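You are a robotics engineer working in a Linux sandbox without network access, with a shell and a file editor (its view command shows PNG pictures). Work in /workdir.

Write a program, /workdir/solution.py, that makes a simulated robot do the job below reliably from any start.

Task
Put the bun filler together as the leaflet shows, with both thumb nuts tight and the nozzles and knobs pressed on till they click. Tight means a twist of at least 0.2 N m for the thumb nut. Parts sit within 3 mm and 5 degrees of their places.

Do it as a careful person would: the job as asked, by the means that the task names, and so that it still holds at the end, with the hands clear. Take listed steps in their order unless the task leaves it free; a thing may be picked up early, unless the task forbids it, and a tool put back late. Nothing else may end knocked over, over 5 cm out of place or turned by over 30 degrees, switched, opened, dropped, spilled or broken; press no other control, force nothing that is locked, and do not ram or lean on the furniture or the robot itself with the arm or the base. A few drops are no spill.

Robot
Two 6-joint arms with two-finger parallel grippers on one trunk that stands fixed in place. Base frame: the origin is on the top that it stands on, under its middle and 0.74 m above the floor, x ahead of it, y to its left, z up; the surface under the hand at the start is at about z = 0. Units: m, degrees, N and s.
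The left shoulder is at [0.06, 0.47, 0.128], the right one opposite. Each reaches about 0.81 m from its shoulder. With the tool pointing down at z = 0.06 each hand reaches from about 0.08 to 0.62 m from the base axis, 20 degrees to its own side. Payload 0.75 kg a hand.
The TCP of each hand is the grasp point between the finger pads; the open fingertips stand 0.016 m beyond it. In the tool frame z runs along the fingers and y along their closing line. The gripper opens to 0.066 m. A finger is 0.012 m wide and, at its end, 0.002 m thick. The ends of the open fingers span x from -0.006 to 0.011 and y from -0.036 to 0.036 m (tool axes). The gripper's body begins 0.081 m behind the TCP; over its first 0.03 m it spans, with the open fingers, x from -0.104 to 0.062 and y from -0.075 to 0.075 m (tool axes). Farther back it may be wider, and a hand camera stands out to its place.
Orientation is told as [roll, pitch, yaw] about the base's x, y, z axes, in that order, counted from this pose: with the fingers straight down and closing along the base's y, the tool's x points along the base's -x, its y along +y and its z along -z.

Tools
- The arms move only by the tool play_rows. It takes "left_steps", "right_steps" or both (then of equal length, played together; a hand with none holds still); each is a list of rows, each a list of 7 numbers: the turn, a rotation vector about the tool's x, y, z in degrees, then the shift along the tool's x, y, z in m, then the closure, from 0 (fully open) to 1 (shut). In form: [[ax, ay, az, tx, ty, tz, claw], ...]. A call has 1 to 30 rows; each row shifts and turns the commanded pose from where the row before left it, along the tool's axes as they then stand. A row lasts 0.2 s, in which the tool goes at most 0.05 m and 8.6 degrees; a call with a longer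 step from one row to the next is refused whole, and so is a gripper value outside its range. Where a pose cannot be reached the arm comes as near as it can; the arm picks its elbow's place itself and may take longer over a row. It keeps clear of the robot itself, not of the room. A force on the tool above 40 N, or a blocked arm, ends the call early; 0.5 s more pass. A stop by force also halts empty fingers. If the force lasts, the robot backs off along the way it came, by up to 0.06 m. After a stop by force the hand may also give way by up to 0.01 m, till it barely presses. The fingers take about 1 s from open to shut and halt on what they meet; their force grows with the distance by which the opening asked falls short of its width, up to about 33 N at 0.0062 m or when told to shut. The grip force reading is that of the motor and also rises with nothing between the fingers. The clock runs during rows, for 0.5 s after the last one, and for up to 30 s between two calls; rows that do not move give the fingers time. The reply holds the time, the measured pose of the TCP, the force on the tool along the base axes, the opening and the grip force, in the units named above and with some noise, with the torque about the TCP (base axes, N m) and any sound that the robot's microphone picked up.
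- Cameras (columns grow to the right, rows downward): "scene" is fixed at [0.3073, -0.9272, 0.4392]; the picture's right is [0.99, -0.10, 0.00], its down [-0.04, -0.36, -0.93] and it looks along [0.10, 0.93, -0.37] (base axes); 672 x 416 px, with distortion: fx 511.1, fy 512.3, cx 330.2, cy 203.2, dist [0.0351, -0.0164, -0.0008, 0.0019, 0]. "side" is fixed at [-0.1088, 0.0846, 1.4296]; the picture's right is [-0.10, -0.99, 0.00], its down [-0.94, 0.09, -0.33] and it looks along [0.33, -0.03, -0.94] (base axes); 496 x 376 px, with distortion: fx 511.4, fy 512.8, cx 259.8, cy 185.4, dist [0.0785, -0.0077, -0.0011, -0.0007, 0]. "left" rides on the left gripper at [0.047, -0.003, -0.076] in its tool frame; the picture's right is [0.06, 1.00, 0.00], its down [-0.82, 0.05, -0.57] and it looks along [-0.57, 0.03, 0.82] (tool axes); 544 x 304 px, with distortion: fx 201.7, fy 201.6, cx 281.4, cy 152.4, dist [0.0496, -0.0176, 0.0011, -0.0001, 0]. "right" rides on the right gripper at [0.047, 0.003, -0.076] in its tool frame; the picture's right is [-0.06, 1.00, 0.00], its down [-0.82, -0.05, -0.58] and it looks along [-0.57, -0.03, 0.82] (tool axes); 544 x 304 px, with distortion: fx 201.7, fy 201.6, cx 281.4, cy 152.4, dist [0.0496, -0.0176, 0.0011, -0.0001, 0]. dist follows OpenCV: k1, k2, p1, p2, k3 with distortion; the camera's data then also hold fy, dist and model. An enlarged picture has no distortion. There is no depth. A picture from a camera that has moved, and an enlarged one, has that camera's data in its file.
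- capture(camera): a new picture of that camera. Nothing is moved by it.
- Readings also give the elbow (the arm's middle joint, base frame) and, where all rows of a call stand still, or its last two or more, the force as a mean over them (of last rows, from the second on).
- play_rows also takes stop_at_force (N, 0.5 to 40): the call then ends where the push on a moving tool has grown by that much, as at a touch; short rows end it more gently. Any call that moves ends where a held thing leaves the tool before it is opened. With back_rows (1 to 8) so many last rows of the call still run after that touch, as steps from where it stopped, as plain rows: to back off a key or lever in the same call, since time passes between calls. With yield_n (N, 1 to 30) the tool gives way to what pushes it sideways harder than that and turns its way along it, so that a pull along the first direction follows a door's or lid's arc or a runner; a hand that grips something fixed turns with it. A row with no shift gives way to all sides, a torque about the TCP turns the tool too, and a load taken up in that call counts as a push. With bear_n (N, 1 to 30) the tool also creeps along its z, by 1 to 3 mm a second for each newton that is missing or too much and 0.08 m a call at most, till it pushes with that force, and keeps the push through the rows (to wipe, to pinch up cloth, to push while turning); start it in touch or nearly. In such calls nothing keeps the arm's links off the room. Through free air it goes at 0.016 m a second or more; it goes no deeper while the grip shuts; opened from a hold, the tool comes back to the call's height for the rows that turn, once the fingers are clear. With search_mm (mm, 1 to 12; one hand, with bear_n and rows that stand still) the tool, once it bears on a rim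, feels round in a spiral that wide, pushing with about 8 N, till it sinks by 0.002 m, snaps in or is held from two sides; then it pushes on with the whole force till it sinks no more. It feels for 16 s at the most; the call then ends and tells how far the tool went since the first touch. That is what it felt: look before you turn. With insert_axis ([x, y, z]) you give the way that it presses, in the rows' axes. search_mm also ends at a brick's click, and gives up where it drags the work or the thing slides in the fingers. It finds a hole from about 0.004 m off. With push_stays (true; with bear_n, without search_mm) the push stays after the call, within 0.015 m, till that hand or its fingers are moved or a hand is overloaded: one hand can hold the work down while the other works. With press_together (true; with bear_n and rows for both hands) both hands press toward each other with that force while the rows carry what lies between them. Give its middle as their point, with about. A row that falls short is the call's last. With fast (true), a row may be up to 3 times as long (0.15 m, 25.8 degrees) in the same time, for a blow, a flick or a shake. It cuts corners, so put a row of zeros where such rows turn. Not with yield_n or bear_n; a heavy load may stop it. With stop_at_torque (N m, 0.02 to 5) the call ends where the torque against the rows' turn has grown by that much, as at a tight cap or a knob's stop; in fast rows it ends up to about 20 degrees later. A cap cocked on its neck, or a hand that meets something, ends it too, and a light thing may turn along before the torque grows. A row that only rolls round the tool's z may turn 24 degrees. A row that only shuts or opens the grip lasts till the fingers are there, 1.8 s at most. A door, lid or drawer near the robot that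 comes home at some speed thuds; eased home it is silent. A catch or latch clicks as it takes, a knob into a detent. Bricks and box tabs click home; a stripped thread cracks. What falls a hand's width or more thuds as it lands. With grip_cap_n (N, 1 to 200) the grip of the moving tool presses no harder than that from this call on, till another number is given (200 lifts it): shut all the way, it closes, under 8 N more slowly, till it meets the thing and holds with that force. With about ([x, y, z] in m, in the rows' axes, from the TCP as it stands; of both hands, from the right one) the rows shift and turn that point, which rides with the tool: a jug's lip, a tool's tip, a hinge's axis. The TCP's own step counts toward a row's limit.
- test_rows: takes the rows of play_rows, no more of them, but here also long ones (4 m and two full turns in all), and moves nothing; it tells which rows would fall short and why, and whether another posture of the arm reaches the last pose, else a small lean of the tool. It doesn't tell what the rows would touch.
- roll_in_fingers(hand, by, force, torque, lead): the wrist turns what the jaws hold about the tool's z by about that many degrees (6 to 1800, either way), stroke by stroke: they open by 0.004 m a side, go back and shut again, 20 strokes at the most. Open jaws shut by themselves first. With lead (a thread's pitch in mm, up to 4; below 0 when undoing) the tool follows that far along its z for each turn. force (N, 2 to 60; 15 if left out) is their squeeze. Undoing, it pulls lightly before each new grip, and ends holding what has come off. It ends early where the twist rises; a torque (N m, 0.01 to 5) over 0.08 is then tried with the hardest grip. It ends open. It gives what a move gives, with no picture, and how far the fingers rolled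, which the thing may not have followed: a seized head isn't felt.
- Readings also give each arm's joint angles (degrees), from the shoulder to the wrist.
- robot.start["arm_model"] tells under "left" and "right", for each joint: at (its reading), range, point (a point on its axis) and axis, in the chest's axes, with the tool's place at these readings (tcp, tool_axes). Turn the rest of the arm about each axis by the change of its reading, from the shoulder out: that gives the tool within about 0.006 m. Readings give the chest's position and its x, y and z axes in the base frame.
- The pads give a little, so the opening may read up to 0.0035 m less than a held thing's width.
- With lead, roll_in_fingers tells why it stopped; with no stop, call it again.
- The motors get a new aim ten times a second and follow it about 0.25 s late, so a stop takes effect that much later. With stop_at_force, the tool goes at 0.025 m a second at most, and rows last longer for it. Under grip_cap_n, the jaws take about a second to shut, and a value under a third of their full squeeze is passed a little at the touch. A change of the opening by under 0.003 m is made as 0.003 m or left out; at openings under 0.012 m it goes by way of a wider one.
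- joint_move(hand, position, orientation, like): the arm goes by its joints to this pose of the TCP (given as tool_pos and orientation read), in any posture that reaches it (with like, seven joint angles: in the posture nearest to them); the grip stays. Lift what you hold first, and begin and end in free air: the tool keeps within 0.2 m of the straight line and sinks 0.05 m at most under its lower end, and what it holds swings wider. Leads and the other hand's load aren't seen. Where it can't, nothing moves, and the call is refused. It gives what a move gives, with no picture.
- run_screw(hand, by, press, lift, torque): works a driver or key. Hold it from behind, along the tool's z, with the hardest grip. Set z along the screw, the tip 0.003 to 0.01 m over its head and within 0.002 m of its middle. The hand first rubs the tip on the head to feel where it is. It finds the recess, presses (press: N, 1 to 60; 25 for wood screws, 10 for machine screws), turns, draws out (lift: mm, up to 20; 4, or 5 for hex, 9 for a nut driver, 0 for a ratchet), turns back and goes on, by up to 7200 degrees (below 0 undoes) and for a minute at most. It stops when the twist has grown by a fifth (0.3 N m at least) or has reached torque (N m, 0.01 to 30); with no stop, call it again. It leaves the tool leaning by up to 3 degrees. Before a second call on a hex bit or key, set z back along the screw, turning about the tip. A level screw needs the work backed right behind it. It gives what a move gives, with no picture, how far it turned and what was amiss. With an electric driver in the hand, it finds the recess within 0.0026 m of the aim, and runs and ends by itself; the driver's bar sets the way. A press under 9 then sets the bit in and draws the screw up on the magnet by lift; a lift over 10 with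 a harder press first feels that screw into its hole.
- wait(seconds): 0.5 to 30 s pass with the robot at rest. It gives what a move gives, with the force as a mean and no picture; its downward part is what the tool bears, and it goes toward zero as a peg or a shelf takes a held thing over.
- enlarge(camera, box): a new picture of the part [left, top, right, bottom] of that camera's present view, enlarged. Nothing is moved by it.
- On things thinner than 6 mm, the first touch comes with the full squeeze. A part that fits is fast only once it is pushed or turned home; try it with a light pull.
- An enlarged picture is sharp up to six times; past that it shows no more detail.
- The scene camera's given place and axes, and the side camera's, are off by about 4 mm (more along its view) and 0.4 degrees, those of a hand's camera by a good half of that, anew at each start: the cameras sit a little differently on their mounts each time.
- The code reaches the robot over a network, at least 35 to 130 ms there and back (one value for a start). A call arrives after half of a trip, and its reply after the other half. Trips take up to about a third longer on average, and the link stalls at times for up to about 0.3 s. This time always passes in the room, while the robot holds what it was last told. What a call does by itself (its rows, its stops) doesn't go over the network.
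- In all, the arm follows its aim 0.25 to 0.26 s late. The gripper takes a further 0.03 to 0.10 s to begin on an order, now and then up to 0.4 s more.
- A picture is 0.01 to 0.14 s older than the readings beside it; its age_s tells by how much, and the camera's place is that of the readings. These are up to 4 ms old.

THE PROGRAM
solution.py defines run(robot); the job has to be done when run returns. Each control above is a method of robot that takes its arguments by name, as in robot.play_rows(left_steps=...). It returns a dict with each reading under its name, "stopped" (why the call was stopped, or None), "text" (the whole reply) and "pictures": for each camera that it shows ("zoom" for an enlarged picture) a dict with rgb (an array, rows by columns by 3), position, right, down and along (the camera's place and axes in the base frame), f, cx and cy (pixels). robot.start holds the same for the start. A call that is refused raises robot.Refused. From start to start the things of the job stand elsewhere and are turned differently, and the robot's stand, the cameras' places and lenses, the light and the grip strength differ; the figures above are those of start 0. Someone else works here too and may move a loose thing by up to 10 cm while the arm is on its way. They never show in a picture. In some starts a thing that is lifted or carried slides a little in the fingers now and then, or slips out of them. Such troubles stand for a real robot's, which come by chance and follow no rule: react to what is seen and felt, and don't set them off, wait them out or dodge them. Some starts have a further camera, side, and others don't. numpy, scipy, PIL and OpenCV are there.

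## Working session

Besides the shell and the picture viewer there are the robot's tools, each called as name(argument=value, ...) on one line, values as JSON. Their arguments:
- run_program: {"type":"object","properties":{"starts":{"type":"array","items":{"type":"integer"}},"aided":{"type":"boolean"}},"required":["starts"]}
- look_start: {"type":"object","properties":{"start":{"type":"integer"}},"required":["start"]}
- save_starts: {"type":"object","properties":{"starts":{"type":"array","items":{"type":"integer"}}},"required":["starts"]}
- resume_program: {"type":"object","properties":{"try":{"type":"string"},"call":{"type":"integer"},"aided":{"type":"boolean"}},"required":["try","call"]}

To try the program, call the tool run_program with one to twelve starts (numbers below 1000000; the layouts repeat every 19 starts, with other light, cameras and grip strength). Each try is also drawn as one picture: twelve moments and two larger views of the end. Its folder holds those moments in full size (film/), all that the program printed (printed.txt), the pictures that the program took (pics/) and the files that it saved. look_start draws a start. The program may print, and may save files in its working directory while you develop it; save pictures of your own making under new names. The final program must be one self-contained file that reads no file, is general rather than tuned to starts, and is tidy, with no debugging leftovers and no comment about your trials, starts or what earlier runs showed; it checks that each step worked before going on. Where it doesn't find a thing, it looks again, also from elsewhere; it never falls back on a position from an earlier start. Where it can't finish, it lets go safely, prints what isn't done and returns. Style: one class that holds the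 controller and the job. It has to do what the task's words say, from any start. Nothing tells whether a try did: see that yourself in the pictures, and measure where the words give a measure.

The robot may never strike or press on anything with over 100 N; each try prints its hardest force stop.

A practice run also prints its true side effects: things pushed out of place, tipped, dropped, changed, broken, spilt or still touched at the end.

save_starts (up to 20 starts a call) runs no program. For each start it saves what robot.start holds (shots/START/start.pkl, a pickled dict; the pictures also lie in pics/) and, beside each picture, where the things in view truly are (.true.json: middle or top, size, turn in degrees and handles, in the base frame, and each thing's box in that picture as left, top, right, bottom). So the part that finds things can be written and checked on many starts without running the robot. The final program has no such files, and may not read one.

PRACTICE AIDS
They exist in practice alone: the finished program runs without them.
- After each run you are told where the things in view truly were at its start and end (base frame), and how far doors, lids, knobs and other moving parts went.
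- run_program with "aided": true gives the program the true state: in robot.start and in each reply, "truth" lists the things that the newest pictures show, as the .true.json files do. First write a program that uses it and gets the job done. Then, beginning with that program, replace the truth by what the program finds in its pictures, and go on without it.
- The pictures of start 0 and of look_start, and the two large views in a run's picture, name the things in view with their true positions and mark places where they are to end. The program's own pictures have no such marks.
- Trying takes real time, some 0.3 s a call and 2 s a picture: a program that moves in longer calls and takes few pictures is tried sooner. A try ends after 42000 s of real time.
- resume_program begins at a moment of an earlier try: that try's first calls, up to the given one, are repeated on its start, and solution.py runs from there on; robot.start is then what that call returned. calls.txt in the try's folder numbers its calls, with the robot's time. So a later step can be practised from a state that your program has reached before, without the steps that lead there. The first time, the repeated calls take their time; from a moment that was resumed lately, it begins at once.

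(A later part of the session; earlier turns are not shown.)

```bash
cd /workdir; cat src/build.sh; cat src/a_geometry* src/b_parts*
```

```text
#!/bin/bash
cd /workdir/src; cat [a-y]_*.py > ../dev/core.py
"""Puts the bun filler together with two arms and their hand cameras.

Every part is a geometric model whose outline is fitted to the edges in a picture.  The filler's
base is the calibration target for the arms, and each part is lined up with its seat by measuring
both of them in the same picture.  Lengths are in metres unless a table says millimetres.
"""
import re
from types import SimpleNamespace as Record

import cv2
import numpy as np
from scipy.sparse.csgraph import dijkstra
from scipy.spatial import ConvexHull
from scipy.spatial.transform import Rotation

MM = 0.001
DEG = np.pi / 180
X, Y, Z = range(3)
HANDS = ("left", "right")


# ---------------------------------------------------------------- poses (4 x 4, may be stacked)

def pose(axes=np.eye(3), place=(0, 0, 0)):
    axes, place = np.asarray(axes, float), np.asarray(place, float)
    T = np.zeros(np.broadcast_shapes(axes.shape[:-2], place.shape[:-1]) + (4, 4))
    T[..., :3, :3], T[..., :3, 3], T[..., 3, 3] = axes, place, 1
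    return T


def shift(x, y, z):
    return pose(place=np.stack(np.broadcast_arrays(x, y, z), -1))


def spin(axis, angle):
    i, j = (axis + 1) % 3, (axis + 2) % 3
    T = np.tile(np.eye(4), np.shape(angle) + (1, 1))
    T[..., i, i] = T[..., j, j] = np.cos(angle)
    T[..., j, i], T[..., i, j] = np.sin(angle), -np.sin(angle)
    return T


def inverse(T):
    axes = np.swapaxes(T[..., :3, :3], -1, -2)
    return pose(axes, -(axes @ T[..., :3, 3:])[..., 0])


def moved(T, points):
    return points @ np.swapaxes(T[..., :3, :3], -1, -2) + T[..., None, :3, 3]


def twist(x):
    """The pose of a shift and a rotation vector."""
    x = np.asarray(x, float)
    return pose(Rotation.from_rotvec(x[..., 3:]).as_matrix(), x[..., :3])


def untwist(T):
    return np.concatenate([T[..., :3, 3], Rotation.from_matrix(T[..., :3, :3]).as_rotvec()], -1)


def adjoint(T):
    """Carries a small twist from the frame T into the frame that T is given in."""
    axes = T[:3, :3]
    return np.block([[axes, np.cross(T[:3, 3], axes.T).T], [np.zeros((3, 3)), axes]])


def doubt(millimetres, degrees, frame=np.eye(4)):
    """Covariance of a pose that is uncertain by so much along and about the axes of frame."""
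    root = adjoint(frame) * np.r_[np.ones(3) * millimetres * MM, np.ones(3) * degrees * DEG]
    return root @ root.T


def length(v):
    return np.linalg.norm(v, axis=-1)


def unit(v):
    return v / np.maximum(length(v), 1e-12)[..., None]


def heading(T):
    return np.arctan2(T[Y, X], T[X, X])


def lift(height):
    return shift(0, 0, height)


def grid(low, high, step):
    """Points on the table between two corners."""
    x, y = np.meshgrid(*(np.arange(a, b, step) for a, b in zip(low, high)))
    return np.c_[x.ravel(), y.ravel(), 0 * x.ravel()]


# ---------------------------------------------------------------- the arms

SHOULDER = {"left": np.array([0.06, 0.47, 0.128]), "right": np.array([0.06, -0.47, 0.128])}
UPPER_ARM, FOREARM, HAND_LENGTH, ELBOW_BEND = 0.30585, 0.3, 0.1997, 11.227 * DEG
JOINT_LOW = np.array([-150, -95, 22, -110, 12, -168]) * DEG
JOINT_HIGH = np.array([150, 66, 168, 110, 121, 168]) * DEG
JOINT_STIFFNESS = np.array([43, 265, 227, 10.4, 37, 10.4])
DOWN = spin(Y, np.pi)


def arm_frames(hand, q):
    """The elbow, the wrist and the tool at these joint angles."""
    q = np.moveaxis(np.asarray(q), -1, 0)
    elbow = (pose(place=SHOULDER[hand]) @ spin(Z, q[0]) @ spin(Y, q[1] + ELBOW_BEND)
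             @ shift(0, 0, UPPER_ARM) @ spin(Y, q[2] - ELBOW_BEND))
    wrist = elbow @ shift(0, 0, FOREARM) @ spin(Z, q[3]) @ spin(Y, q[4])
    return elbow, wrist, wrist @ spin(Z, q[5]) @ shift(0, 0, HAND_LENGTH)


def tool_at(hand, q):
    return arm_frames(hand, q)[2]


def joints_for(hand, T):
    """Joint angles for a tool pose; out of reach, those of the stretched arm."""
    w = T[..., :3, 3] - T[..., :3, Z] * HAND_LENGTH - SHOULDER[hand]
    waist = np.arctan2(w[..., Y], w[..., X])
    cosine = ((w * w).sum(-1) - UPPER_ARM ** 2 - FOREARM ** 2) / (2 * UPPER_ARM * FOREARM)
    bend = np.arccos(np.clip(cosine, -1, 1))
    lean = (np.arctan2(length(w[..., :2]), w[..., Z])
            - np.arctan2(FOREARM * np.sin(bend), UPPER_ARM + FOREARM * np.cos(bend)))
    M = spin(Y, -lean - bend) @ spin(Z, -waist) @ T
    return np.stack([waist, lean - ELBOW_BEND, bend + ELBOW_BEND,
                     np.arctan2(M[..., Y, Z], M[..., X, Z]), np.arccos(np.clip(M[..., Z, Z], -1, 1)),
                     np.arctan2(M[..., Z, Y], -M[..., Z, X])], -1)


def joint_room(q):
    """How far the tightest joint is from the end of its usable range."""
    return np.minimum(q - JOINT_LOW, JOINT_HIGH - q).min(-1)


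def joint_lag(hand, q, direction):
    """How far gravity and friction leave each joint from its command after it moved that way."""
    wrist = arm_frames(hand, q)[1]
    reach = length(wrist[..., :2, 3] - SHOULDER[hand][:2])[..., None]
    sag = np.array([0, 0, 0.15, 0, 0, 0]) + reach * np.array([0, 2.1, 0, 0, 0, 0])
    friction = np.array([0.09, 0.3, 0.36, 0.15, 0.22, 0.13]) + reach * np.array([0, 1.65, 0, 0, 0, 0])
    return (sag - friction * direction) * DEG


def joint_give(hand, q, point):
    """How far each joint's command has to run ahead for the tool's point to push down with 1 N."""
    heights = tool_at(hand, q + 1e-4 * np.eye(7, 6))[:, Z] @ np.r_[point, 1]
    return (heights[6] - heights[:6]) / 1e-4 / JOINT_STIFFNESS


# ---------------------------------------------------------------- shapes
#
# A shape has edges(eye) -> points, tangents, normals and weights of the edges that show from the
# eye; hides(eye, points); distance(points); and skin, points spread over its surface.

def solid(skin, **methods):
    box = np.stack(np.meshgrid(*np.c_[skin.min(0), skin.max(0)]), -1).reshape(-1, 3)
    return Record(skin=skin, box=box, **methods)


def lathe(profile, at=(0, 0, 0), step=1.5):
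    """A body of revolution; profile is (radius, height) in mm, up its outside and back down."""
    at, rz, step = np.array(at) * MM, np.array(profile, float) * MM, step * MM
    run = np.diff(rz, axis=0)
    size = length(run)
    normal = np.c_[run[:, 1], -run[:, 0]] / size[:, None]
    closed = np.allclose(rz[0], rz[-1])
    radius, low, high = rz[:, 0].max(), rz[:, 1].min(), rz[:, 1].max()

    def circle(r, z, count):
        angle = (np.arange(count) + 0.37) * 2 * np.pi / count
        return np.c_[r * np.cos(angle), r * np.sin(angle), np.full(count, z)]

    rims = []
    for i, (r, z) in enumerate(rz[:-1] if closed else rz):
        a, b = (i - 1) % len(run) if closed else max(i - 1, 0), min(i, len(run) - 1)
        if r > 0:
            count = int(np.clip(2 * np.pi * r / step, 16, 90))
            sharp = min(size[a], size[b]) > 1.6 * MM and (a == b or normal[a] @ normal[b] < 0.9)
            convex = a != b and normal[a, 0] * normal[b, 1] > normal[a, 1] * normal[b, 0]
            rims.append((circle(r, z, count), np.cross((0, 0, 1), circle(1, 0, count)),
                         circle(*normal[a], count), circle(*normal[b], count),
                         np.full(count, 0.6 * sharp), np.full(count, 1.0 * convex)))
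    rim, tangent, before, after, crease, ridge = map(np.concatenate, zip(*rims))
    walls = np.flatnonzero((normal[:, 0] > 0.2) & (size > 2 * MM))
    side = np.concatenate([np.linspace(0, 1, n, endpoint=False) + 0.5 / n + i
                           for i in walls for n in [int(np.clip(size[i] / step, 2, 30))]])
    side_normal = normal[side.astype(int)]
    side = rz[side.astype(int)] + run[side.astype(int)] * (side % 1)[:, None]
    drums = np.array([(rz[i:i + 2, 0].max(), rz[i:i + 2, 1].mean(), run[i, 1] / 2)
                      for i in np.flatnonzero(run[:, 1] > 1.1 * MM)])

    def edges(eye):
        eye = eye - at
        one, other = ((eye - rim) * before).sum(1) > 0, ((eye - rim) * after).sum(1) > 0
        found = [(rim, tangent, unit(before + after), np.where(one & other, crease, ridge * (one | other)))]
        (r, z), (nr, nz) = side.T, side_normal.T
        cosine = (r - nz * (eye[Z] - z) / nr) / (length(eye[:2]) + 1e-9)
        for sign in (1, -1):
            angle = np.arctan2(eye[Y], eye[X]) + sign * np.arccos(np.clip(cosine, -1, 1))
            c, s = np.cos(angle), np.sin(angle)
            found.append((np.c_[r * c, r * s, z], np.c_[-nz * c, -nz * s, nr],
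                          np.c_[nr * c, nr * s, nz], 1.0 * (np.abs(cosine) < 1)))
        points, *rest = map(np.concatenate, zip(*found))
        return points + at, *rest

    def hides(eye, points):
        rays, eye = points - eye, eye - at
        middle = np.array([0, 0, (low + high) / 2]) - eye
        nearest = rays * np.clip(rays @ middle / (rays * rays).sum(1), 0, 1)[:, None]
        hidden = length(nearest - middle) < np.hypot(radius, (high - low) / 2) + MM
        rays = rays[hidden]
        (r0, z0), dr, dz = rz[:-1].T, run[:, 0], np.where(run[:, 1] == 0, 1e-6, run[:, 1])
        m0, m1 = r0 * dz + dr * (eye[Z] - z0), dr * rays[:, 2:]
        a = dz ** 2 * (rays[:, :2] ** 2).sum(1)[:, None] - m1 * m1 + 1e-30
        b = dz ** 2 * (rays[:, :2] @ eye[:2])[:, None] - m0 * m1
        square = b * b - a * (dz ** 2 * (eye[:2] @ eye[:2]) - m0 * m0)
        t = (np.sqrt(np.maximum(square, 0)) * np.array([-1, 1])[:, None, None] - b) / a
        u = (eye[Z] + t * rays[:, 2:] - z0) / dz
        hidden[hidden] = ((square >= 0) & (t > 0) & (t < 1) & (u >= 0) & (u <= 1)).any((0, 2))
        return hidden

    def distance(points):
        out = length(points[..., :2] - at[:2])[..., None] - drums[:, 0]
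        up = np.abs(points[..., 2:] - at[Z] - drums[:, 1]) - drums[:, 2]
        outside = np.hypot(np.maximum(out, 0), np.maximum(up, 0))
        return (outside + np.minimum(np.maximum(out, up), 0)).min(-1)

    pitch = 3 * step
    skin = [circle(r, z, max(int(2 * np.pi * r / pitch), 6)) for i in range(len(run))
            for n in [int(size[i] / pitch) + 1] for r, z in rz[i] + run[i] * (np.arange(n)[:, None] + 0.5) / n]
    return solid(np.vstack(skin) + at, edges=edges, hides=hides, distance=distance)


def slab(size, at=(0, 0, 0), holes=(), step=2.5, rounding=0):
    """A box standing on at, with upright holes (x, radius) along its middle; all in mm."""
    half, holes, rounding = np.array(size) * MM / 2, np.array(holes).reshape(-1, 2) * MM, rounding * MM
    middle, axes = np.array(at) * MM + (0, 0, half[Z]), np.eye(3)
    lines = []
    for i, j, k in ((X, Y, Z), (Y, Z, X), (Z, X, Y)):
        count = int(np.clip(size[i] / step, 2, 90))
        along = axes[i] * half[i] * (2 * np.arange(count)[:, None] + 1 - count) / count
        for a in (axes[j], -axes[j]):
            for b in (axes[k], -axes[k]):
                lines.append(np.broadcast_arrays(along + (a + b) * half, axes[i], a, b))
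    for x, r in holes:
        angle = np.linspace(0, 2 * np.pi, int(np.clip(4 * r / MM, 16, 60)), endpoint=False)
        out = np.c_[np.cos(angle), np.sin(angle), 0 * angle]
        for b in (axes[Z], -axes[Z]):
            lines.append(np.broadcast_arrays(r * out + b * half + (x, 0, 0), np.cross(b, out), -out, b))
    rim, tangent, before, after = map(np.concatenate, zip(*lines))
    rim = rim + middle

    def edges(eye):
        one, other = ((eye - rim) * before).sum(1), ((eye - rim) * after).sum(1)
        both = (one > 0) & (other > 0)
        grazing = np.abs(other)[:, None] * before + np.abs(one)[:, None] * after
        normal = unit(np.where(both[:, None], before + after, grazing))
        weight = np.where(both, 0.12 if rounding else 0.4, (one > 0) | (other > 0))
        return rim + rounding * (normal - before - after), tangent, normal, weight

    def hides(eye, points):
        rays, eye, core = points - eye + 1e-12, eye - middle, half - rounding / 3
        a, b = (-core - eye) / rays, (core - eye) / rays
        enter, leave = np.minimum(a, b).max(1), np.minimum(np.maximum(a, b).min(1), 1)
        hidden = (enter < leave) & (leave > 0)
        for x, r in holes:
            hidden &= np.any([length(eye[:2] + t[:, None] * rays[:, :2] - (x, 0)) > r for t in (enter, leave)], 0)
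        return hidden

    def distance(points):
        out = np.abs(points - middle) - half
        return length(np.maximum(out, 0)) + np.minimum(out.max(-1), 0)

    grid = [np.linspace(-h, h, int(h / step / MM / 1.5) + 2) for h in half]
    skin = np.stack(np.meshgrid(*grid), -1).reshape(-1, 3)
    keep = np.isclose(np.abs(skin), half).any(1)
    for x, r in holes:
        keep &= length(skin[:, :2] - (x, 0)) > r
    return solid(skin[keep] + middle, edges=edges, hides=hides, distance=distance)


def hull(corners, margin=1.0):
    """A convex body (mm) that only hides things and takes up room."""
    corners = np.array(corners, float) * MM
    body = ConvexHull(corners)
    planes = np.unique(body.equations.round(6), axis=0)
    normal, offset = planes[:, :3], planes[:, 3]

    def hides(eye, points):
        slope, gap = (points - eye) @ normal.T + 1e-12, margin * MM - offset - normal @ eye
        enter = np.where(slope < 0, gap / slope, 0).max(1)
        return enter < np.where(slope > 0, gap / slope, 1).min(1).clip(max=1)

    def distance(points):
        return (points @ normal.T + offset).max(-1)

    weights = np.array([(i, j, 12 - i - j) for i in range(13) for j in range(13 - i)]) / 12
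    cloud = np.vstack([corners[body.vertices], (weights @ corners[body.simplices]).reshape(-1, 3)])
    skin = []
    while len(cloud):
        skin.append(cloud[0])
        cloud = cloud[length(cloud - cloud[0]) > 3 * MM + 0.14 * length(cloud[0])]
    return solid(np.array(skin), hides=hides, distance=distance)


def placed(shape, T):
    """A shape as one of several that are fitted to a picture together."""
    back, axes = inverse(T), T[:3, :3].T

    def edges(eye):
        points, tangents, normals, weights = shape.edges(moved(back, eye[None])[0])
        return moved(T, points), tangents @ axes, normals @ axes, weights

    def hides(eye, points):
        return shape.hides(moved(back, eye[None])[0], moved(back, points))

    return Record(edges=edges, hides=hides)


def wires(*lines):
    """Straight edges (mm) that always show."""
    ends = np.array(lines) * MM
    run = ends[:, 1] - ends[:, 0]
    points = (ends[:, 0] + run * np.linspace(0.1, 0.9, 14)[:, None, None]).reshape(-1, 3)
    found = points, np.tile(unit(run), (14, 1)), 0 * points, np.ones(len(points))
    return Record(edges=lambda eye: found, hides=lambda eye, points: np.zeros(len(points), bool))


# ---------------------------------------------------------------- the gripper (tool frame, mm)

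FULL_OPENING = 0.066
GRIP = shift(3.3 * MM, 0, 12 * MM)
FINGER = hull([(8.4, y, 15.9) for y in (0, 1.5)] + [(-1.4, y, 15.6) for y in (0, 1.5)]
              + [(29, 6, -46), (29, 23, -48), (24, 7, -59), (24, 26, -59), (-23, 6, -50), (-23, 24, -50)]
              + [(x, y, -72) for x in (-22, 20) for y in (8, 26)])
OPEN_FINGERTIPS = [wires(*[[(x, side * (33 + y), z) for x, y, z in line] for side in (1, -1) for line in (
    ((8.4, 0, 15.9), (-1.4, 0, 15.6)), ((-1.4, 0, 15.6), (-8.97, 1.9, -8)), ((8.4, 2.18, 15.9), (13.89, 10, -8)))])]
GRIPPER_BODY = np.vstack([hull([(x, y, z) for x in xs for y in ys for z in zs]).skin for xs, ys, zs in (
    ((-32, 32), (-75, 75), (-76, -100)), ((32, 62), (-10, 10), (-68, -95)),
    ((-105, -32), (-23, 23), (-83, -135)), ((-32, 32), (-32, 32), (-100, -215)))])
STANDS = ([lathe([(115, 0), (115, 25), (75, 25), (75, 190), (0, 190)], (60, y, 0), 9) for y in (470, -470)]
          + [lathe([(48, 0), (48, 90), (32, 90), (32, 220), (0, 220)], step=9)])


def finger_poses(opening):
    return [shift(0, side * opening / 2, 0) @ np.diag([1, side, 1, 1]) for side in (1, -1)]


def hand_points(opening):
    return np.vstack([moved(T, FINGER.skin) for T in finger_poses(opening)] + [GRIPPER_BODY])


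# ---------------------------------------------------------------- the filler (mm)

DECK = 36
INLETS = [(34, 17.5), (88, 17.5)]
OUTLETS = [(34, -38.5), (88, -38.5)]
STUDS = [(-24, 17.5), (146, 17.5)]
HOPPER = (-111.4, 5.4)
BASE = ([slab((328, 123.1, 32), (0.2, 0, 4), step=4, rounding=1.5)]
        + [lathe([(13.2, 0), (13.2, 7.2), (11.25, 7.2), (11.25, 0)], (*at, DECK)) for at in INLETS + OUTLETS]
        + [lathe([(11.45, 0), (11.45, 7.2), (3.6, 7.2), (3.6, 31), (2.9, 32), (0, 32)], (*at, DECK)) for at in STUDS]
        + [lathe([(20, 0), (20, 8), (49.7, 40), (49.7, 115.2), (47.4, 115.2), (47.4, 42), (0, 8)],
                 (*HOPPER, DECK), step=3)])
BASE_FEATURES = np.array([(x, y, DECK) for x in (-40, 165) for y in (-62, 62)]) * MM

TABLE = (0.03, -0.56), (0.72, 0.58)
BASE_PLACES, LEAFLET_PLACES = ((0.26, -0.22), (0.54, 0.26)), ((0.42, -0.3), (0.7, 0.3))
ELBOW_ROOM, CLUTTER_HEIGHT = 0.12, 0.11
LEAFLET_LEAN = spin(Y, -60 * DEG)
LEAFLET_BOARD = [slab((300, 420, 3), (150, 0, -3), step=6)]
LEAFLET_ROOM = [hull([(x, y, z) for x, z in ((0, 0), (150, 262), (188, 0)) for y in (-212, 212)], 4)]


def kind(name, colour, shape, grip, width, rests=(0, 90, 180), turned=True, scope=1, top=None):
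    """A kind of part.

    It is gripped grip mm above its foot, where it is width mm wide.  It can rest on a table with its
    axis leaning by so many degrees, the likeliest first.  A scope over 1 asks for a less enlarged picture.  A part
    that may sit tight has a top: the opening and the height at which fingertips can press on it.
    """
    leans = spin(Y, np.array(rests) * DEG)
    middle = shape.box.mean(0)
    stances = pose(place=-moved(leans, middle[None])[:, 0] * (1, 1, 0)) @ leans
    return Record(name=name, colour=colour, shapes=[shape], skin=shape.skin, grip=grip * MM, width=width * MM,
                  turned=turned, height=2 * middle[Z], frame=middle + (shape.box - middle) * scope,
                  top=top and np.array(top) * MM,
                  stances=lift(-moved(stances, shape.skin)[..., Z].min(1)) @ stances,
                  holds=lift(grip * MM) @ spin(Y, -np.arange(-175, 181, 5) * DEG) @ DOWN @ inverse(GRIP))


VALVE = lathe([(0, 0), (9.4, 0), (9.9, 0.5), (9.9, 8), (5.9, 8), (5.9, 21), (4.9, 22), (0, 22)], step=1)
KINDS = {k.name: k for k in (
    kind("inlet valve", "red", VALVE, 16, 11.8, (0, 107, 180), top=(0, 22)),
    kind("outlet valve", "blue", VALVE, 16, 11.8, (0, 107, 180), top=(0, 22)),
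    kind("barrel", "grey", lathe([(14.4, 0), (23, 0), (23, 7), (18.5, 7), (18.5, 69), (17.5, 70), (14.4, 70),
                                  (14.4, 0)]), 52, 37, (0, 94.2, 180)),
    kind("clamp plate", "green", slab((200, 56, 9), holes=[(-85, 5), (-27, 19.5), (27, 19.5), (85, 5)]),
         6.5, 56, (0,), turned=False),
    kind("thumb nut", "yellow", lathe([(4.25, 0), (10, 0), (10, 8.3), (13.6, 8.3), (13.6, 20.7), (12.5, 22),
                                       (4.25, 22), (4.25, 0)], step=1), 16, 27.6, scope=3),
    kind("piston", "grey", lathe([(0, 0), (13.9, 0), (13.9, 12.5), (7, 12.5), (7, 63.5), (4, 63.5), (4, 87),
                                  (3, 88), (0, 88)]), 55, 14, (0, 97.6), top=(0, 88)),
    kind("rod guide", "yellow", lathe([(7.5, 0), (13.7, 0), (13.7, 6), (18.4, 6), (18.4, 16), (7.5, 16),
                                       (7.5, 0)]), 12, 36.8, top=(23, 16)),
    kind("push bar", "black", slab((100, 26, 14), holes=[(-27, 5), (27, 5)]), 8, 26, (0,), turned=False),
    kind("knob", "red", lathe([(0, 11), (4, 11), (4, 0), (10.4, 0), (10.4, 14.7), (7, 18), (0, 18)], step=1),
         9.5, 20.8, top=(0, 18)),
    kind("nozzle", "grey", lathe([(0, 24), (14.3, 24), (14.3, 0), (17.9, 0), (17.9, 27), (5.9, 35), (3.4, 35),
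                                  (2.9, 68), (0, 68)]), 46, 6.5, (90, 0, 110.3), top=(14, 34)),
    kind("lid", "grey", lathe([(0, 0), (47, 0), (47, 7.5), (52, 7.5), (52, 11), (10.5, 11), (11.9, 33.6),
                               (10, 36), (0, 36)], step=2.5), 23, 22.6, (0,), top=(0, 36)),
)}


def steps(name, places, height, gate, over=0, finish="set", mate=None):
    """Steps of the leaflet, in mm above the table: the part's foot ends at height, has a narrow
    fit to find at gate and has to be brought in above over.  The mate is the part that it meets."""
    return [Record(kind=KINDS[name], seat=shift(x * MM, y * MM, height * MM), finish=finish, mate=mate,
                   gate=(gate - height) * MM, over=(max(over, gate) - height) * MM) for x, y in places]


MIDDLE = [tuple(np.mean(INLETS, 0))]
STEPS = (steps("inlet valve", INLETS, DECK, 44) + steps("outlet valve", OUTLETS, DECK, 44)
         + steps("barrel", INLETS, DECK, 44, 58)
         + steps("clamp plate", MIDDLE, 43, 106, mate="barrel")
         + steps("thumb nut", STUDS, 52, 68, finish="screw")
         + steps("piston", INLETS, 64, 106, mate="barrel")
         + steps("rod guide", INLETS, 100, 127.5, 152, mate="piston")
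         + steps("push bar", MIDDLE, 127.5, 152, mate="piston")
         + steps("knob", INLETS, 141.5, 152, finish="click", mate="piston")
         + steps("nozzle", OUTLETS, DECK, 44, 58, finish="click")
         + steps("lid", [HOPPER], 143.5, 151))
THREAD_PITCH, THREAD_LENGTH, TIGHT = 1.25 * MM, 8 * MM, 0.27
NUT_OPENING = KINDS["thumb nut"].width + 7 * MM
CATCH_HEIGHT, ATTEMPTS = 3 * MM, 7
```

```bash
cd /workdir; cat src/c_vision.py src/d_motion.py
```

```text
# ---------------------------------------------------------------- seeing
#
# A view is a camera's pose, its tiles (enlarged pictures) and the bodies, as (shapes, pose),
# that may stand in its way.

HUES = {"red": (1, 0.25), "yellow": (44, 0.25), "green": (145, 0.1), "blue": (220, 0.25)}


def tile_of(picture, white):
    rgb = cv2.GaussianBlur((picture["rgb"] / white).astype(np.float32), (0, 0), 0.7)
    gain = 1 / (32 * (cv2.blur(rgb.mean(2), (25, 25))[..., None] + 30))
    gx, gy = (cv2.Scharr(rgb, cv2.CV_32F, *order) * gain for order in ((1, 0), (0, 1)))
    return Record(rgb=rgb, gx=gx, gy=gy, f=float(picture["f"]), size=np.array(rgb.shape[1::-1]),
                  centre=np.array([picture["cx"], picture["cy"]]) - 0.5,
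                  noise=1.5 * float(np.median(np.abs(gx[::3, ::3]))), maps={})


def white_of(picture):
    """The colour cast of a camera that sees mostly grey things."""
    rgb = picture["rgb"].reshape(-1, 3)[::7] + 1.0
    rgb = rgb[rgb.sum(1) > np.median(rgb.sum(1))]
    return np.median(rgb / rgb.mean(1, keepdims=True), 0)


def camera_pose(picture):
    u, _, v = np.linalg.svd(np.c_[picture["right"], picture["down"], picture["along"]])
    return pose(u @ v, picture["position"])


def pixels(tile, points):
    """Where points, given in the camera's frame, fall in the tile, and whether they do."""
    uv = points[..., :2] / np.maximum(points[..., 2:], 1e-3) * tile.f + tile.centre
    return uv, ((uv > 2) & (uv < tile.size - 3)).all(-1) & (points[..., Z] > 0.02)


def in_sight(eye, points, bodies):
    free = np.ones(len(points), bool)
    for shapes, T in bodies:
        back = inverse(T)
        local_eye, local = moved(back, eye[None])[0], moved(back, points)
        for shape in shapes:
            free[free] = ~shape.hides(local_eye, local[free])
    return free


def outline(view, shapes, T, bodies=()):
    """Points, tangents and weights, in the body's frame, of the edges that the view shows."""
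    eye = (inverse(T) @ view.pose)[:3, 3]
    points, tangents, normals, weights = map(np.concatenate, zip(*(shape.edges(eye) for shape in shapes)))
    keep = weights > 0
    lifted = points[keep] + 0.15 * MM * normals[keep] + 0.3 * MM * unit(eye - points[keep])
    keep[keep] = in_sight(view.pose[:3, 3], moved(T, lifted), [*view.bodies, (shapes, T), *bodies])
    return points[keep], tangents[keep], weights[keep]


def edge_map(tile, slack):
    """For eight directions, how well an edge of that direction shows within slack pixels."""
    if slack not in tile.maps:
        xx, yy, xy = (cv2.GaussianBlur(a.sum(2), (0, 0), 0.8)
                      for a in (tile.gx * tile.gx, tile.gy * tile.gy, tile.gx * tile.gy))
        c, s = xx - yy, 2 * xy
        power = np.hypot(c, s) + 1e-12
        strength = power / (power + 6 * np.median(power[::3, ::3]))
        disc = cv2.getStructuringElement(cv2.MORPH_ELLIPSE, (2 * slack + 1,) * 2)
        layers = []
        for angle in np.arange(8, dtype=np.float32) * np.float32(np.pi / 4):
            agreeing = strength * np.maximum((c * np.cos(angle) + s * np.sin(angle)) / power, 0) ** 2
            layers.append(cv2.GaussianBlur(cv2.dilate(agreeing, disc), (0, 0), 0.5 + slack / 2))
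        tile.maps[slack] = np.array(layers) - 0.6 * np.roll(layers, 4, 0)
    return tile.maps[slack]


def match(view, tile, slack, poses, edges, most=120):
    """How well an outline agrees with the picture at each of many poses."""
    points, tangents, weights = (a[::len(a) // most + 1].astype(np.float32) for a in edges)
    relative = (inverse(view.pose) @ poses).astype(np.float32)
    points, tangents = moved(relative, points), tangents @ np.swapaxes(relative[:, :3, :3], 1, 2)
    uv, inside = pixels(tile, points)
    along = tangents[..., :2] * points[..., 2:] - points[..., :2] * tangents[..., 2:]
    layer = np.round(np.arctan2(along[..., X], -along[..., Y]) * 8 / np.pi).astype(int) % 8
    uv = np.where(inside[..., None], uv + 0.5, 0).astype(int)
    scores = np.where(inside, edge_map(tile, slack)[layer, uv[..., Y], uv[..., X]], 0.1)
    return scores @ weights / (weights.sum() + 1e-9)


def probe(view, tile, T, edges, reach):
    """The picture's edges that cross each outline point's normal within reach pixels."""
    points, tangents, weights = edges
    relative = inverse(view.pose) @ T
    seen = moved(relative, points)
    uv, keep = pixels(tile, seen)
    along = pixels(tile, moved(relative, points + 1e-4 * tangents))[0] - uv
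    keep &= length(along) * seen[:, Z] > 0.2e-4 * tile.f
    if not keep.any():
        return None
    uv, along = uv[keep], unit(along[keep])
    across = np.c_[-along[:, Y], along[:, X]]
    steps = np.arange(-reach - 1, reach + 2)
    rakes = [((uv + side * along)[:, None] + steps[:, None] * across[:, None]).astype(np.float32)
             for side in (-1.3, 0, 1.3)]
    gx, gy = (sum(cv2.remap(g, rake, None, cv2.INTER_LINEAR) for rake in rakes) / 5.2 for g in (tile.gx, tile.gy))
    slope, skew = (length(gx * d[:, X, None, None] + gy * d[:, Y, None, None]) for d in (across, along))
    left, middle, right = slope[:, :-2], slope[:, 1:-1], slope[:, 2:]
    power = np.maximum(middle - 1.3 * skew[:, 1:-1] - 0.8 * tile.noise, 0) ** 2
    trust = ((middle > left) & (middle >= right)) * power / (power + (2 * tile.noise + 0.002) ** 2)
    trust *= 0.7 + 0.3 * middle / (middle.max(1, keepdims=True) + 1e-9)
    offset = steps[1:-1] + (0.5 * (right - left) / np.maximum(2 * middle - left - right, 1e-9)).clip(-1, 1)
    best = np.argsort(-trust, 1)[:, :4]
    return Record(view=view, tile=tile, points=points[keep], weights=weights[keep], across=across,
                  found=(uv * across).sum(1)[:, None] + np.take_along_axis(offset, best, 1),
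                  trust=np.take_along_axis(trust, best, 1))


def fit(view, shapes, guess, spread, bodies=(), start=None, reaches=(8, 4, 3)):
    """Fits a body, expected at guess with covariance spread, to the view's edges.

    Returns its pose, the information that the picture gave, the share of its outline that was
    found (quality) and how much outline there was to look for (extent).
    """
    T, prior = guess if start is None else start, np.linalg.inv(spread)
    for reach in reaches:
        edges = outline(view, shapes, T, bodies)
        probes = [p for tile in view.tiles for p in [probe(view, tile, T, edges, reach)] if p]
        if not probes:
            return Record(pose=guess, information=np.zeros((6, 6)), quality=0, extent=0, probes=[])
        for blur in np.geomspace(reach / 2, max(reach / 5, 0.7), 6):
            relative = inverse(view.pose) @ T
            information, pull = np.zeros((6, 6)), np.zeros(6)
            for p in probes:
                seen = moved(relative, p.points)
                miss = p.found - (pixels(p.tile, seen)[0] * p.across).sum(1)[:, None]
                share = p.trust * np.exp(-0.5 * (miss / blur) ** 2)
                p.hit, total = share.max(1), share.sum(1)
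                weight = p.weights * total / (total + 0.25) / (2 * blur) ** 2
                depth = np.maximum(seen[:, 2:], 0.02)
                rate = np.c_[p.across, -(p.across * seen[:, :2] / depth).sum(1)] * p.tile.f / depth
                rate = rate @ relative[:3, :3]
                rate = np.c_[rate, np.cross(p.points, rate)]
                information += rate.T @ (rate * weight[:, None])
                pull += rate.T @ (weight * (share * miss).sum(1) / (total + 1e-12))
            T = T @ twist(np.linalg.solve(information + prior, pull - prior @ untwist(inverse(guess) @ T)))
    extent = sum(p.weights.sum() for p in probes)
    return Record(pose=T, information=information, extent=extent, probes=probes,
                  quality=sum(p.weights @ p.hit for p in probes) / (extent + 4))


def seek(view, shapes, guess, spread, bodies=(), slacks=(5, 2)):
    """Like fit, for a body that may be many pixels from where it is expected."""
    random, root = np.random.default_rng(0), np.linalg.cholesky(spread)
    tile, starts = view.tiles[0], [guess]
    for number, slack in enumerate(slacks):
        kept = []
        for start in starts:
            edges = outline(view, shapes, start, bodies)
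            trials = start @ twist(random.normal(size=(1500 // len(starts), 6)) @ root.T * 0.3 ** number)
            kept += list(trials[np.argsort(-match(view, tile, slack, trials, edges))[:4 // len(starts)]])
        starts = kept
    fits = [fit(view, shapes, guess, spread, bodies, start) for start in [guess] + starts]
    return max(fits, key=lambda found: found.quality)


def sweep(view, shapes, stances, spots, slack):
    """For each stance, the score and the pose of its best match on one of the spots."""
    found = []
    for stance in stances:
        edges = outline(Record(pose=view.pose, bodies=[]), shapes, pose(place=spots.mean(0)) @ stance)
        trials = pose(place=spots) @ stance
        scores = match(view, view.tiles[0], slack, trials, edges, 70)
        found.append((scores.max(), trials[scores.argmax()]))
    return sorted(found, key=lambda option: -option[0])


def tint(tile, colour):
    """Where the tile shows that colour."""
    if colour not in tile.maps:
        hue, saturation, value = cv2.split(cv2.cvtColor(tile.rgb, cv2.COLOR_RGB2HSV))
        if colour in HUES:
            wanted, least = HUES[colour]
            shown = (np.abs((hue - wanted + 180) % 360 - 180) < 21) & (saturation > least) & (value > 12)
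        elif colour == "black":
            shown = (saturation < 0.4) & (value < 0.8 * np.percentile(value, 70))
        else:
            shown = saturation < 0.2
        tile.maps[colour] = shown.astype(np.float32)
    return tile.maps[colour]


def sample(view, tile, image, points):
    """The image's values where it shows the points, and whether it does."""
    uv, inside = pixels(tile, moved(inverse(view.pose), points))
    uv = np.where(inside[:, None], uv + 0.5, 0).astype(int)
    return image[uv[:, Y], uv[:, X]] * inside, inside


def colour_share(view, kind, T, bodies=()):
    """How much of what can be seen of a part at T has its colour."""
    eye, points = view.pose[:3, 3], moved(T, kind.skin)
    points = points[in_sight(eye, points + 0.5 * MM * unit(eye - points), [*view.bodies, (kind.shapes, T), *bodies])]
    shown, inside = sample(view, view.tiles[-1], tint(view.tiles[-1], kind.colour), points)
    return shown.sum() / max(inside.sum(), 1)


def middle_of(kind, T):
    return (T @ lift(kind.height / 2))[:3, 3]


def guesses(view, kind, spots, bodies):
    """Poses, with their scores, at which a wide view may show a part of that kind resting on a spot."""
    tile, found = view.tiles[0], []
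    busy = cv2.blur((length(np.dstack([tile.gx, tile.gy])) > 6 * tile.noise + 0.02).astype(np.float32), (15, 15))
    promise = np.minimum(busy / 0.1, cv2.blur(tint(tile, kind.colour), (7, 7)) / 0.4)
    for number, stance in enumerate(kind.stances):
        middles = spots + middle_of(kind, stance)
        likely = sample(view, tile, promise, middles)[0] >= 1
        likely[likely] = in_sight(view.pose[:3, 3], middles[likely], bodies)
        turns = np.arange(0, 180, 6) if not kind.turned else np.arange(0, 360, 15) if stance[Z, Z] ** 2 < 0.9 else [0]
        patches = np.floor(spots[likely, :2] / 0.05) @ (1, 1000)
        for patch in np.unique(patches):
            score, T = sweep(view, kind.shapes, spin(Z, np.array(turns) * DEG) @ stance,
                             spots[likely][patches == patch], 1)[0]
            found.append(Record(kind=kind, pose=T, score=score, stance=number, middle=middle_of(kind, T)))
    return found


def table_doubt(kind, T, millimetres):
    """Covariance of a part that rests on the table about so many mm from T."""
    round_from_above = kind.turned and abs(T[Z, Z]) > 0.9
    level = inverse(T) @ pose(place=middle_of(kind, T))
    return doubt((millimetres, millimetres, 1.5), (0.5, 0.5, 0.05 if round_from_above else millimetres), level)


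def at_rest(kind, T):
    """The resting pose nearest to T that has the part's grip in the same place."""
    stance = kind.stances[np.abs(kind.stances[:, Z, Z] - T[Z, Z]).argmin()]
    if not kind.turned:
        stance = spin(Z, heading(T)) @ stance
    elif abs(stance[Z, Z]) < 0.9:
        stance = spin(Z, np.arctan2(T[Y, Z], T[X, Z])) @ stance
    return pose(stance[:3, :3], (T @ lift(kind.grip))[:3, 3]) @ lift(-kind.grip)


# ---------------------------------------------------------------- the controller and the job

class BunFillerAssembler:

    def __init__(self, robot):
        self.robot = robot
        self.reply = robot.start
        self.arms = {}
        for hand in HANDS:
            q = joints_for(hand, self.read_pose(hand))
            self.arms[hand] = Record(command=tool_at(hand, q - 0.7 * joint_lag(hand, q, 0)), claw=0.0,
                                     mount=inverse(self.read_pose(hand)) @ camera_pose(robot.start["pictures"][hand]),
                                     offset=np.zeros(6), direction=np.zeros(6), droop=np.zeros(6),
                                     drift=np.zeros(2), held=None, hold=None, move=None)
        self.base = self.leaflet = self.area = self.last_seen = self.hand = None
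        self.things = []
        self.oriented, self.clicked, self.seat_empty = False, False, True
        self.random = np.random.default_rng(0)

    # ------------------------------------------------------------ readings

    def read_pose(self, hand):
        axes = Rotation.from_euler("xyz", self.reply[hand + "_orientation"], degrees=True).as_matrix()
        return pose(axes, self.reply[hand + "_tool_pos"]) @ DOWN

    def joints(self, hand):
        return joints_for(hand, self.read_pose(hand)) + self.arms[hand].offset

    def tool(self, hand):
        return tool_at(hand, self.joints(hand))

    def opening(self, hand):
        return self.reply[hand + "_gripper_width"]

    def held_pose(self, hand):
        return self.tool(hand) @ self.arms[hand].hold

    def tip(self, hand):
        """The point of the tool that leads: the foot of what it holds, else the grip."""
        arm = self.arms[hand]
        return (arm.hold if arm.held else GRIP)[:3, 3]

    def miss(self, hand, target):
        """How far the tip is from where that tool pose has it."""
        return (self.tool(hand) - target)[:3] @ np.r_[self.tip(hand), 1]

    # ------------------------------------------------------------ moving

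    def play(self, hand, commands, rest=1, **options):
        """Sends the tool through these commanded poses.  True if nothing stopped it."""
        arm, rows = self.arms[hand], []
        for target in commands:
            step = untwist(inverse(arm.command) @ target)
            most = (23 if length(step[:5]) < 1e-6 else 8.4) * DEG
            for pieces in range(int(max(length(step[:3]) / 0.048, length(step[3:]) / most)) + 1, 0, -1):
                step = untwist(inverse(arm.command) @ target) / pieces
                turn, way = (step[3:] / DEG).round(2), step[:3].round(4)
                rows.append([*turn, *way, arm.claw])
                arm.command = arm.command @ twist(np.r_[way, turn * DEG])
        rows = np.array(rows + [[0] * 6 + [arm.claw]] * rest, float).tolist()
        for first in range(0, len(rows), 30):
            self.reply = self.robot.play_rows(**{hand + "_steps": rows[first:first + 30]}, **options)
            for sound in re.findall("snap|click|pop", str(self.reply.get("heard"))):
                self.clicked = sound != "pop"
            if self.reply["stopped"]:
                arm.command, arm.direction, arm.drift = self.read_pose(hand), np.zeros(6), np.zeros(2)
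                if arm.held:
                    self.check_hold(hand)
                return False
        return True

    def follow(self, hand, postures, push=0, **options):
        """Goes through true joint angles, leading each joint by what friction holds back.

        With a push (N), the joints are also led by what they give when the tool bears down so hard,
        and the tool is led outward, as it would else slide toward the shoulder when the part yields.
        """
        arm, before, commands = self.arms[hand], self.joints(hand), []
        for q, force in zip(postures, np.broadcast_to(push, len(postures))):
            arm.direction = np.clip(arm.direction + (q - before) / (0.1 * DEG), -1, 1)
            give = joint_give(hand, q, self.tip(hand))
            if force:
                arm.direction = np.where(np.abs(give) > 0.03 * DEG, np.sign(give), arm.direction)
            command = tool_at(hand, q - arm.offset - arm.droop - joint_lag(hand, q, arm.direction) + force * give)
            outward = 0.2 * MM * force * unit((command[:3, 3] - SHOULDER[hand])[:2])
            commands.append(shift(*outward - arm.drift, 0) @ command)
            before = q
        return self.play(hand, commands, **options)

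    def drive(self, hand, path, speed=1.0, free=True, **options):
        """Follows a path of joint angles smoothly; in free air it learns from where it ends."""
        arm = self.arms[hand]
        path = np.vstack([self.joints(hand), path])
        tools = tool_at(hand, path)
        steps = untwist(inverse(tools[:-1]) @ tools[1:])
        cost = np.maximum(length(steps[:, :3]) / 0.04, length(steps[:, 3:]) / (7.5 * DEG)) / speed
        clock = np.r_[0, np.cumsum(cost + 1e-9)]
        count = int(clock[-1] + 1.2 * min(np.sqrt(clock[-1]), 2) + 0.8) or 1
        pace = np.minimum(np.minimum(np.arange(count) + 1, (count - np.arange(count)) * 0.6), 2)
        times = np.cumsum(pace) / pace.sum() * clock[-1]
        arm.drift = arm.drift * np.exp(-length(steps[:, :3]).sum() / 0.3)
        if not self.follow(hand, np.transpose([np.interp(times, clock, joint) for joint in path.T]), **options):
            return False
        if free:
            self.learn(hand, tools[-1])
        return True

    def learn(self, hand, target):
        """Corrects the arm's aim by how it has missed that pose."""
        arm, miss = self.arms[hand], self.miss(hand, target).clip(-6 * MM, 6 * MM)
        lever = max(length((target[:3, 3] - SHOULDER[hand])[:2]), 0.35)
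        turn = untwist(self.tool(hand) @ inverse(target))[3:].clip(-2 * DEG, 2 * DEG) * (0.15, 0.15, 0.4)
        arm.drift = np.clip(arm.drift + 0.6 * miss[:2], -10 * MM, 10 * MM)
        arm.droop[1] = np.clip(arm.droop[1] - 0.6 * miss[Z] / lever, -1.2 * DEG, 1.2 * DEG)
        arm.command = pose(Rotation.from_rotvec(turn).as_matrix() @ arm.command[:3, :3], arm.command[:3, 3])

    @staticmethod
    def line(hand, start, end):
        """Joint angles along the straight way between two tool poses."""
        step = untwist(inverse(start) @ end)
        count = int(max(length(step[:3]) / 0.008, length(step[3:]) / (4 * DEG))) + 1
        return joints_for(hand, start @ twist(np.outer(np.arange(1, count + 1) / count, step)))

    def glide(self, hand, target, speed=0.4, **options):
        return self.drive(hand, self.line(hand, self.tool(hand), target), speed, **options)

    def settle(self, hand, target, within, tries=5):
        """Glides to a pose and trims it until the tip is within so many mm, across and up."""
        for _ in range(tries):
            if not self.glide(hand, target):
                return False
            miss = self.miss(hand, target) / MM
            if length(miss[:2]) < within[0] and abs(miss[Z]) < within[1]:
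                return True
        return False

    def roll(self, hand, angle, pace=22 * DEG, **options):
        """Turns the last joint alone, so that the others, held by friction, keep their place."""
        angles = np.linspace(0, angle, int(abs(angle) / pace) + 2)[1:]
        return self.play(hand, self.arms[hand].command @ spin(Z, angles), 0, **options)

    def set_opening(self, hand, opening, rest=1):
        self.arms[hand].claw = float(np.clip(1 - opening / FULL_OPENING, 0, 1))
        return self.play(hand, [], rest)

    # ------------------------------------------------------------ keeping clear

    def pose_of(self, thing):
        return self.base @ thing.pose if thing.state == "seated" else thing.pose

    def bodies(self, without=()):
        """Everything known to stand on the table, as (shapes, pose)."""
        found = [(thing.kind.shapes, self.pose_of(thing)) for thing in self.things
                 if thing.state != "held" and not any(thing is other for other in without)]
        found += [(STANDS, np.eye(4))]
        found += [(BASE, self.base)] if self.base is not None else []
        return found + ([(LEAFLET_ROOM, self.leaflet)] if self.leaflet is not None else [])

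    def gaps(self, cloud, without=(), far=0.04):
        """How far each point is from all that stands on the table, up to far."""
        gap = np.full(cloud.shape[:-1], far)
        flat = cloud.reshape(-1, 3)
        low, high = flat.min(0, initial=np.inf) - far, flat.max(0, initial=-np.inf) + far
        for shapes, T in self.bodies(without):
            for shape in shapes:
                corners = moved(T, shape.box)
                if (corners.min(0) < high).all() and (corners.max(0) > low).all():
                    near = ((cloud > corners.min(0) - far) & (cloud < corners.max(0) + far)).all(-1)
                    gap[near] = np.minimum(gap[near], shape.distance(moved(inverse(T), cloud[near])))
        return gap

    def outside(self, points):
        """How far points lie outside the area where the job's things were found; other things may stand there."""
        if self.area is None:
            return np.zeros(points.shape[:-1])
        return (points[..., :2] @ self.area.equations[:, :2].T + self.area.equations[:, 2]).max(-1)

    def clearance(self, hand, q, points, without=()):
        """For each posture, the least gap between the room and the forearm or the tool's points."""
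        elbow, wrist, tool = arm_frames(hand, q)
        share = np.linspace(0, 0.6, 5)[:, None]
        forearm = wrist[:, None, :3, 3] * (1 - share) + elbow[:, None, :3, 3] * share
        cloud = moved(tool, points)
        return np.min([self.gaps(cloud, without).min(1), cloud[:, points[:, Z] < -0.04, Z].min(1),
                       np.maximum(ELBOW_ROOM - self.outside(cloud), cloud[..., Z] - CLUTTER_HEIGHT).min(1),
                       self.gaps(forearm, without, 0.08).min(1) - 0.04], 0)

    def carried_points(self, hand):
        arm = self.arms[hand]
        points = hand_points(self.opening(hand))
        return np.vstack([points, moved(arm.hold, arm.held.kind.skin[::3])]) if arm.held else points

    def raised(self, hand, T, height):
        """Postures that take the tool straight up to height, drawn in where the arm is too short."""
        up = shift(0, 0, np.linspace(0, max(height - T[Z, 3], 0), 8)[1:]) @ T
        wrist = up[:, :3, 3] - up[:, :3, Z] * HAND_LENGTH - SHOULDER[hand]
        reach = max(length(T[:3, 3] - T[:3, Z] * HAND_LENGTH - SHOULDER[hand]), 0.58)
        excess = length(wrist[:, :2]) - np.sqrt(np.maximum(reach ** 2 - wrist[:, Z] ** 2, 0))
        up[:, :2, 3] -= unit(wrist[:, :2]) * np.maximum(excess, 0)[:, None]
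        return np.clip(joints_for(hand, up), JOINT_LOW - 4 * DEG, JOINT_HIGH + 4 * DEG)

    def travel(self, hand, goal, without=()):
        """Takes the tool to a pose by the shortest of several ways that is clear."""
        self.hand, other = hand, HANDS[hand == "left"]
        if length(self.tool(other)[:2, 3] - self.home(other)[:2, 3]) > 0.05:
            self.move_clear(other, self.home(other))
        self.move_clear(hand, goal, without)

    def move_clear(self, hand, goal, without=()):
        start, points = self.tool(hand), self.carried_points(hand)
        first, last = self.joints(hand), joints_for(hand, goal)
        ways = [[first, last]]
        for via in ([], [joints_for(hand, self.home(hand))]):
            for height in (0.14, 0.2, 0.26, 0.32)[2 * len(via):]:
                ways.append([first, *self.raised(hand, start, height), *via,
                             *self.raised(hand, goal, height)[::-1], last])
        best = None
        for way in map(np.array, ways):
            run = np.r_[0, np.cumsum((np.abs(np.diff(way, axis=0)) * (0.6, 0.6, 0.4, 0.2, 0.2, 0.1)).max(1) + 1e-9)]
            at = np.linspace(0, run[-1], int(run[-1] / 0.012) + 2)
            path = np.transpose([np.interp(at, run, joint) for joint in way.T])
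            gap = self.clearance(hand, path, points, without)
            low = moved(tool_at(hand, path), points)[..., Z].min(1)
            short = 0
            for have, want in ((gap, 0.025), (low, 0.04)):
                need = np.minimum(0.6 * have[0] + 0.12 * at, 0.6 * have[-1] + 0.12 * at[::-1]).clip(max=want)
                short = max(short, (need - have)[1:].max())
            if best is None or short < best[0] - MM:
                best = short, path
            if short <= 0:
                break
        if not self.drive(hand, best[1][1:], 0.8 if self.arms[hand].held else 1.0):
            raise RuntimeError(f"the {hand} arm was stopped on its way")

    @staticmethod
    def home(hand):
        side = np.sign(SHOULDER[hand][Y])
        return shift(0.29, 0.38 * side, 0.27) @ spin(Z, -20 * DEG * side) @ DOWN
```

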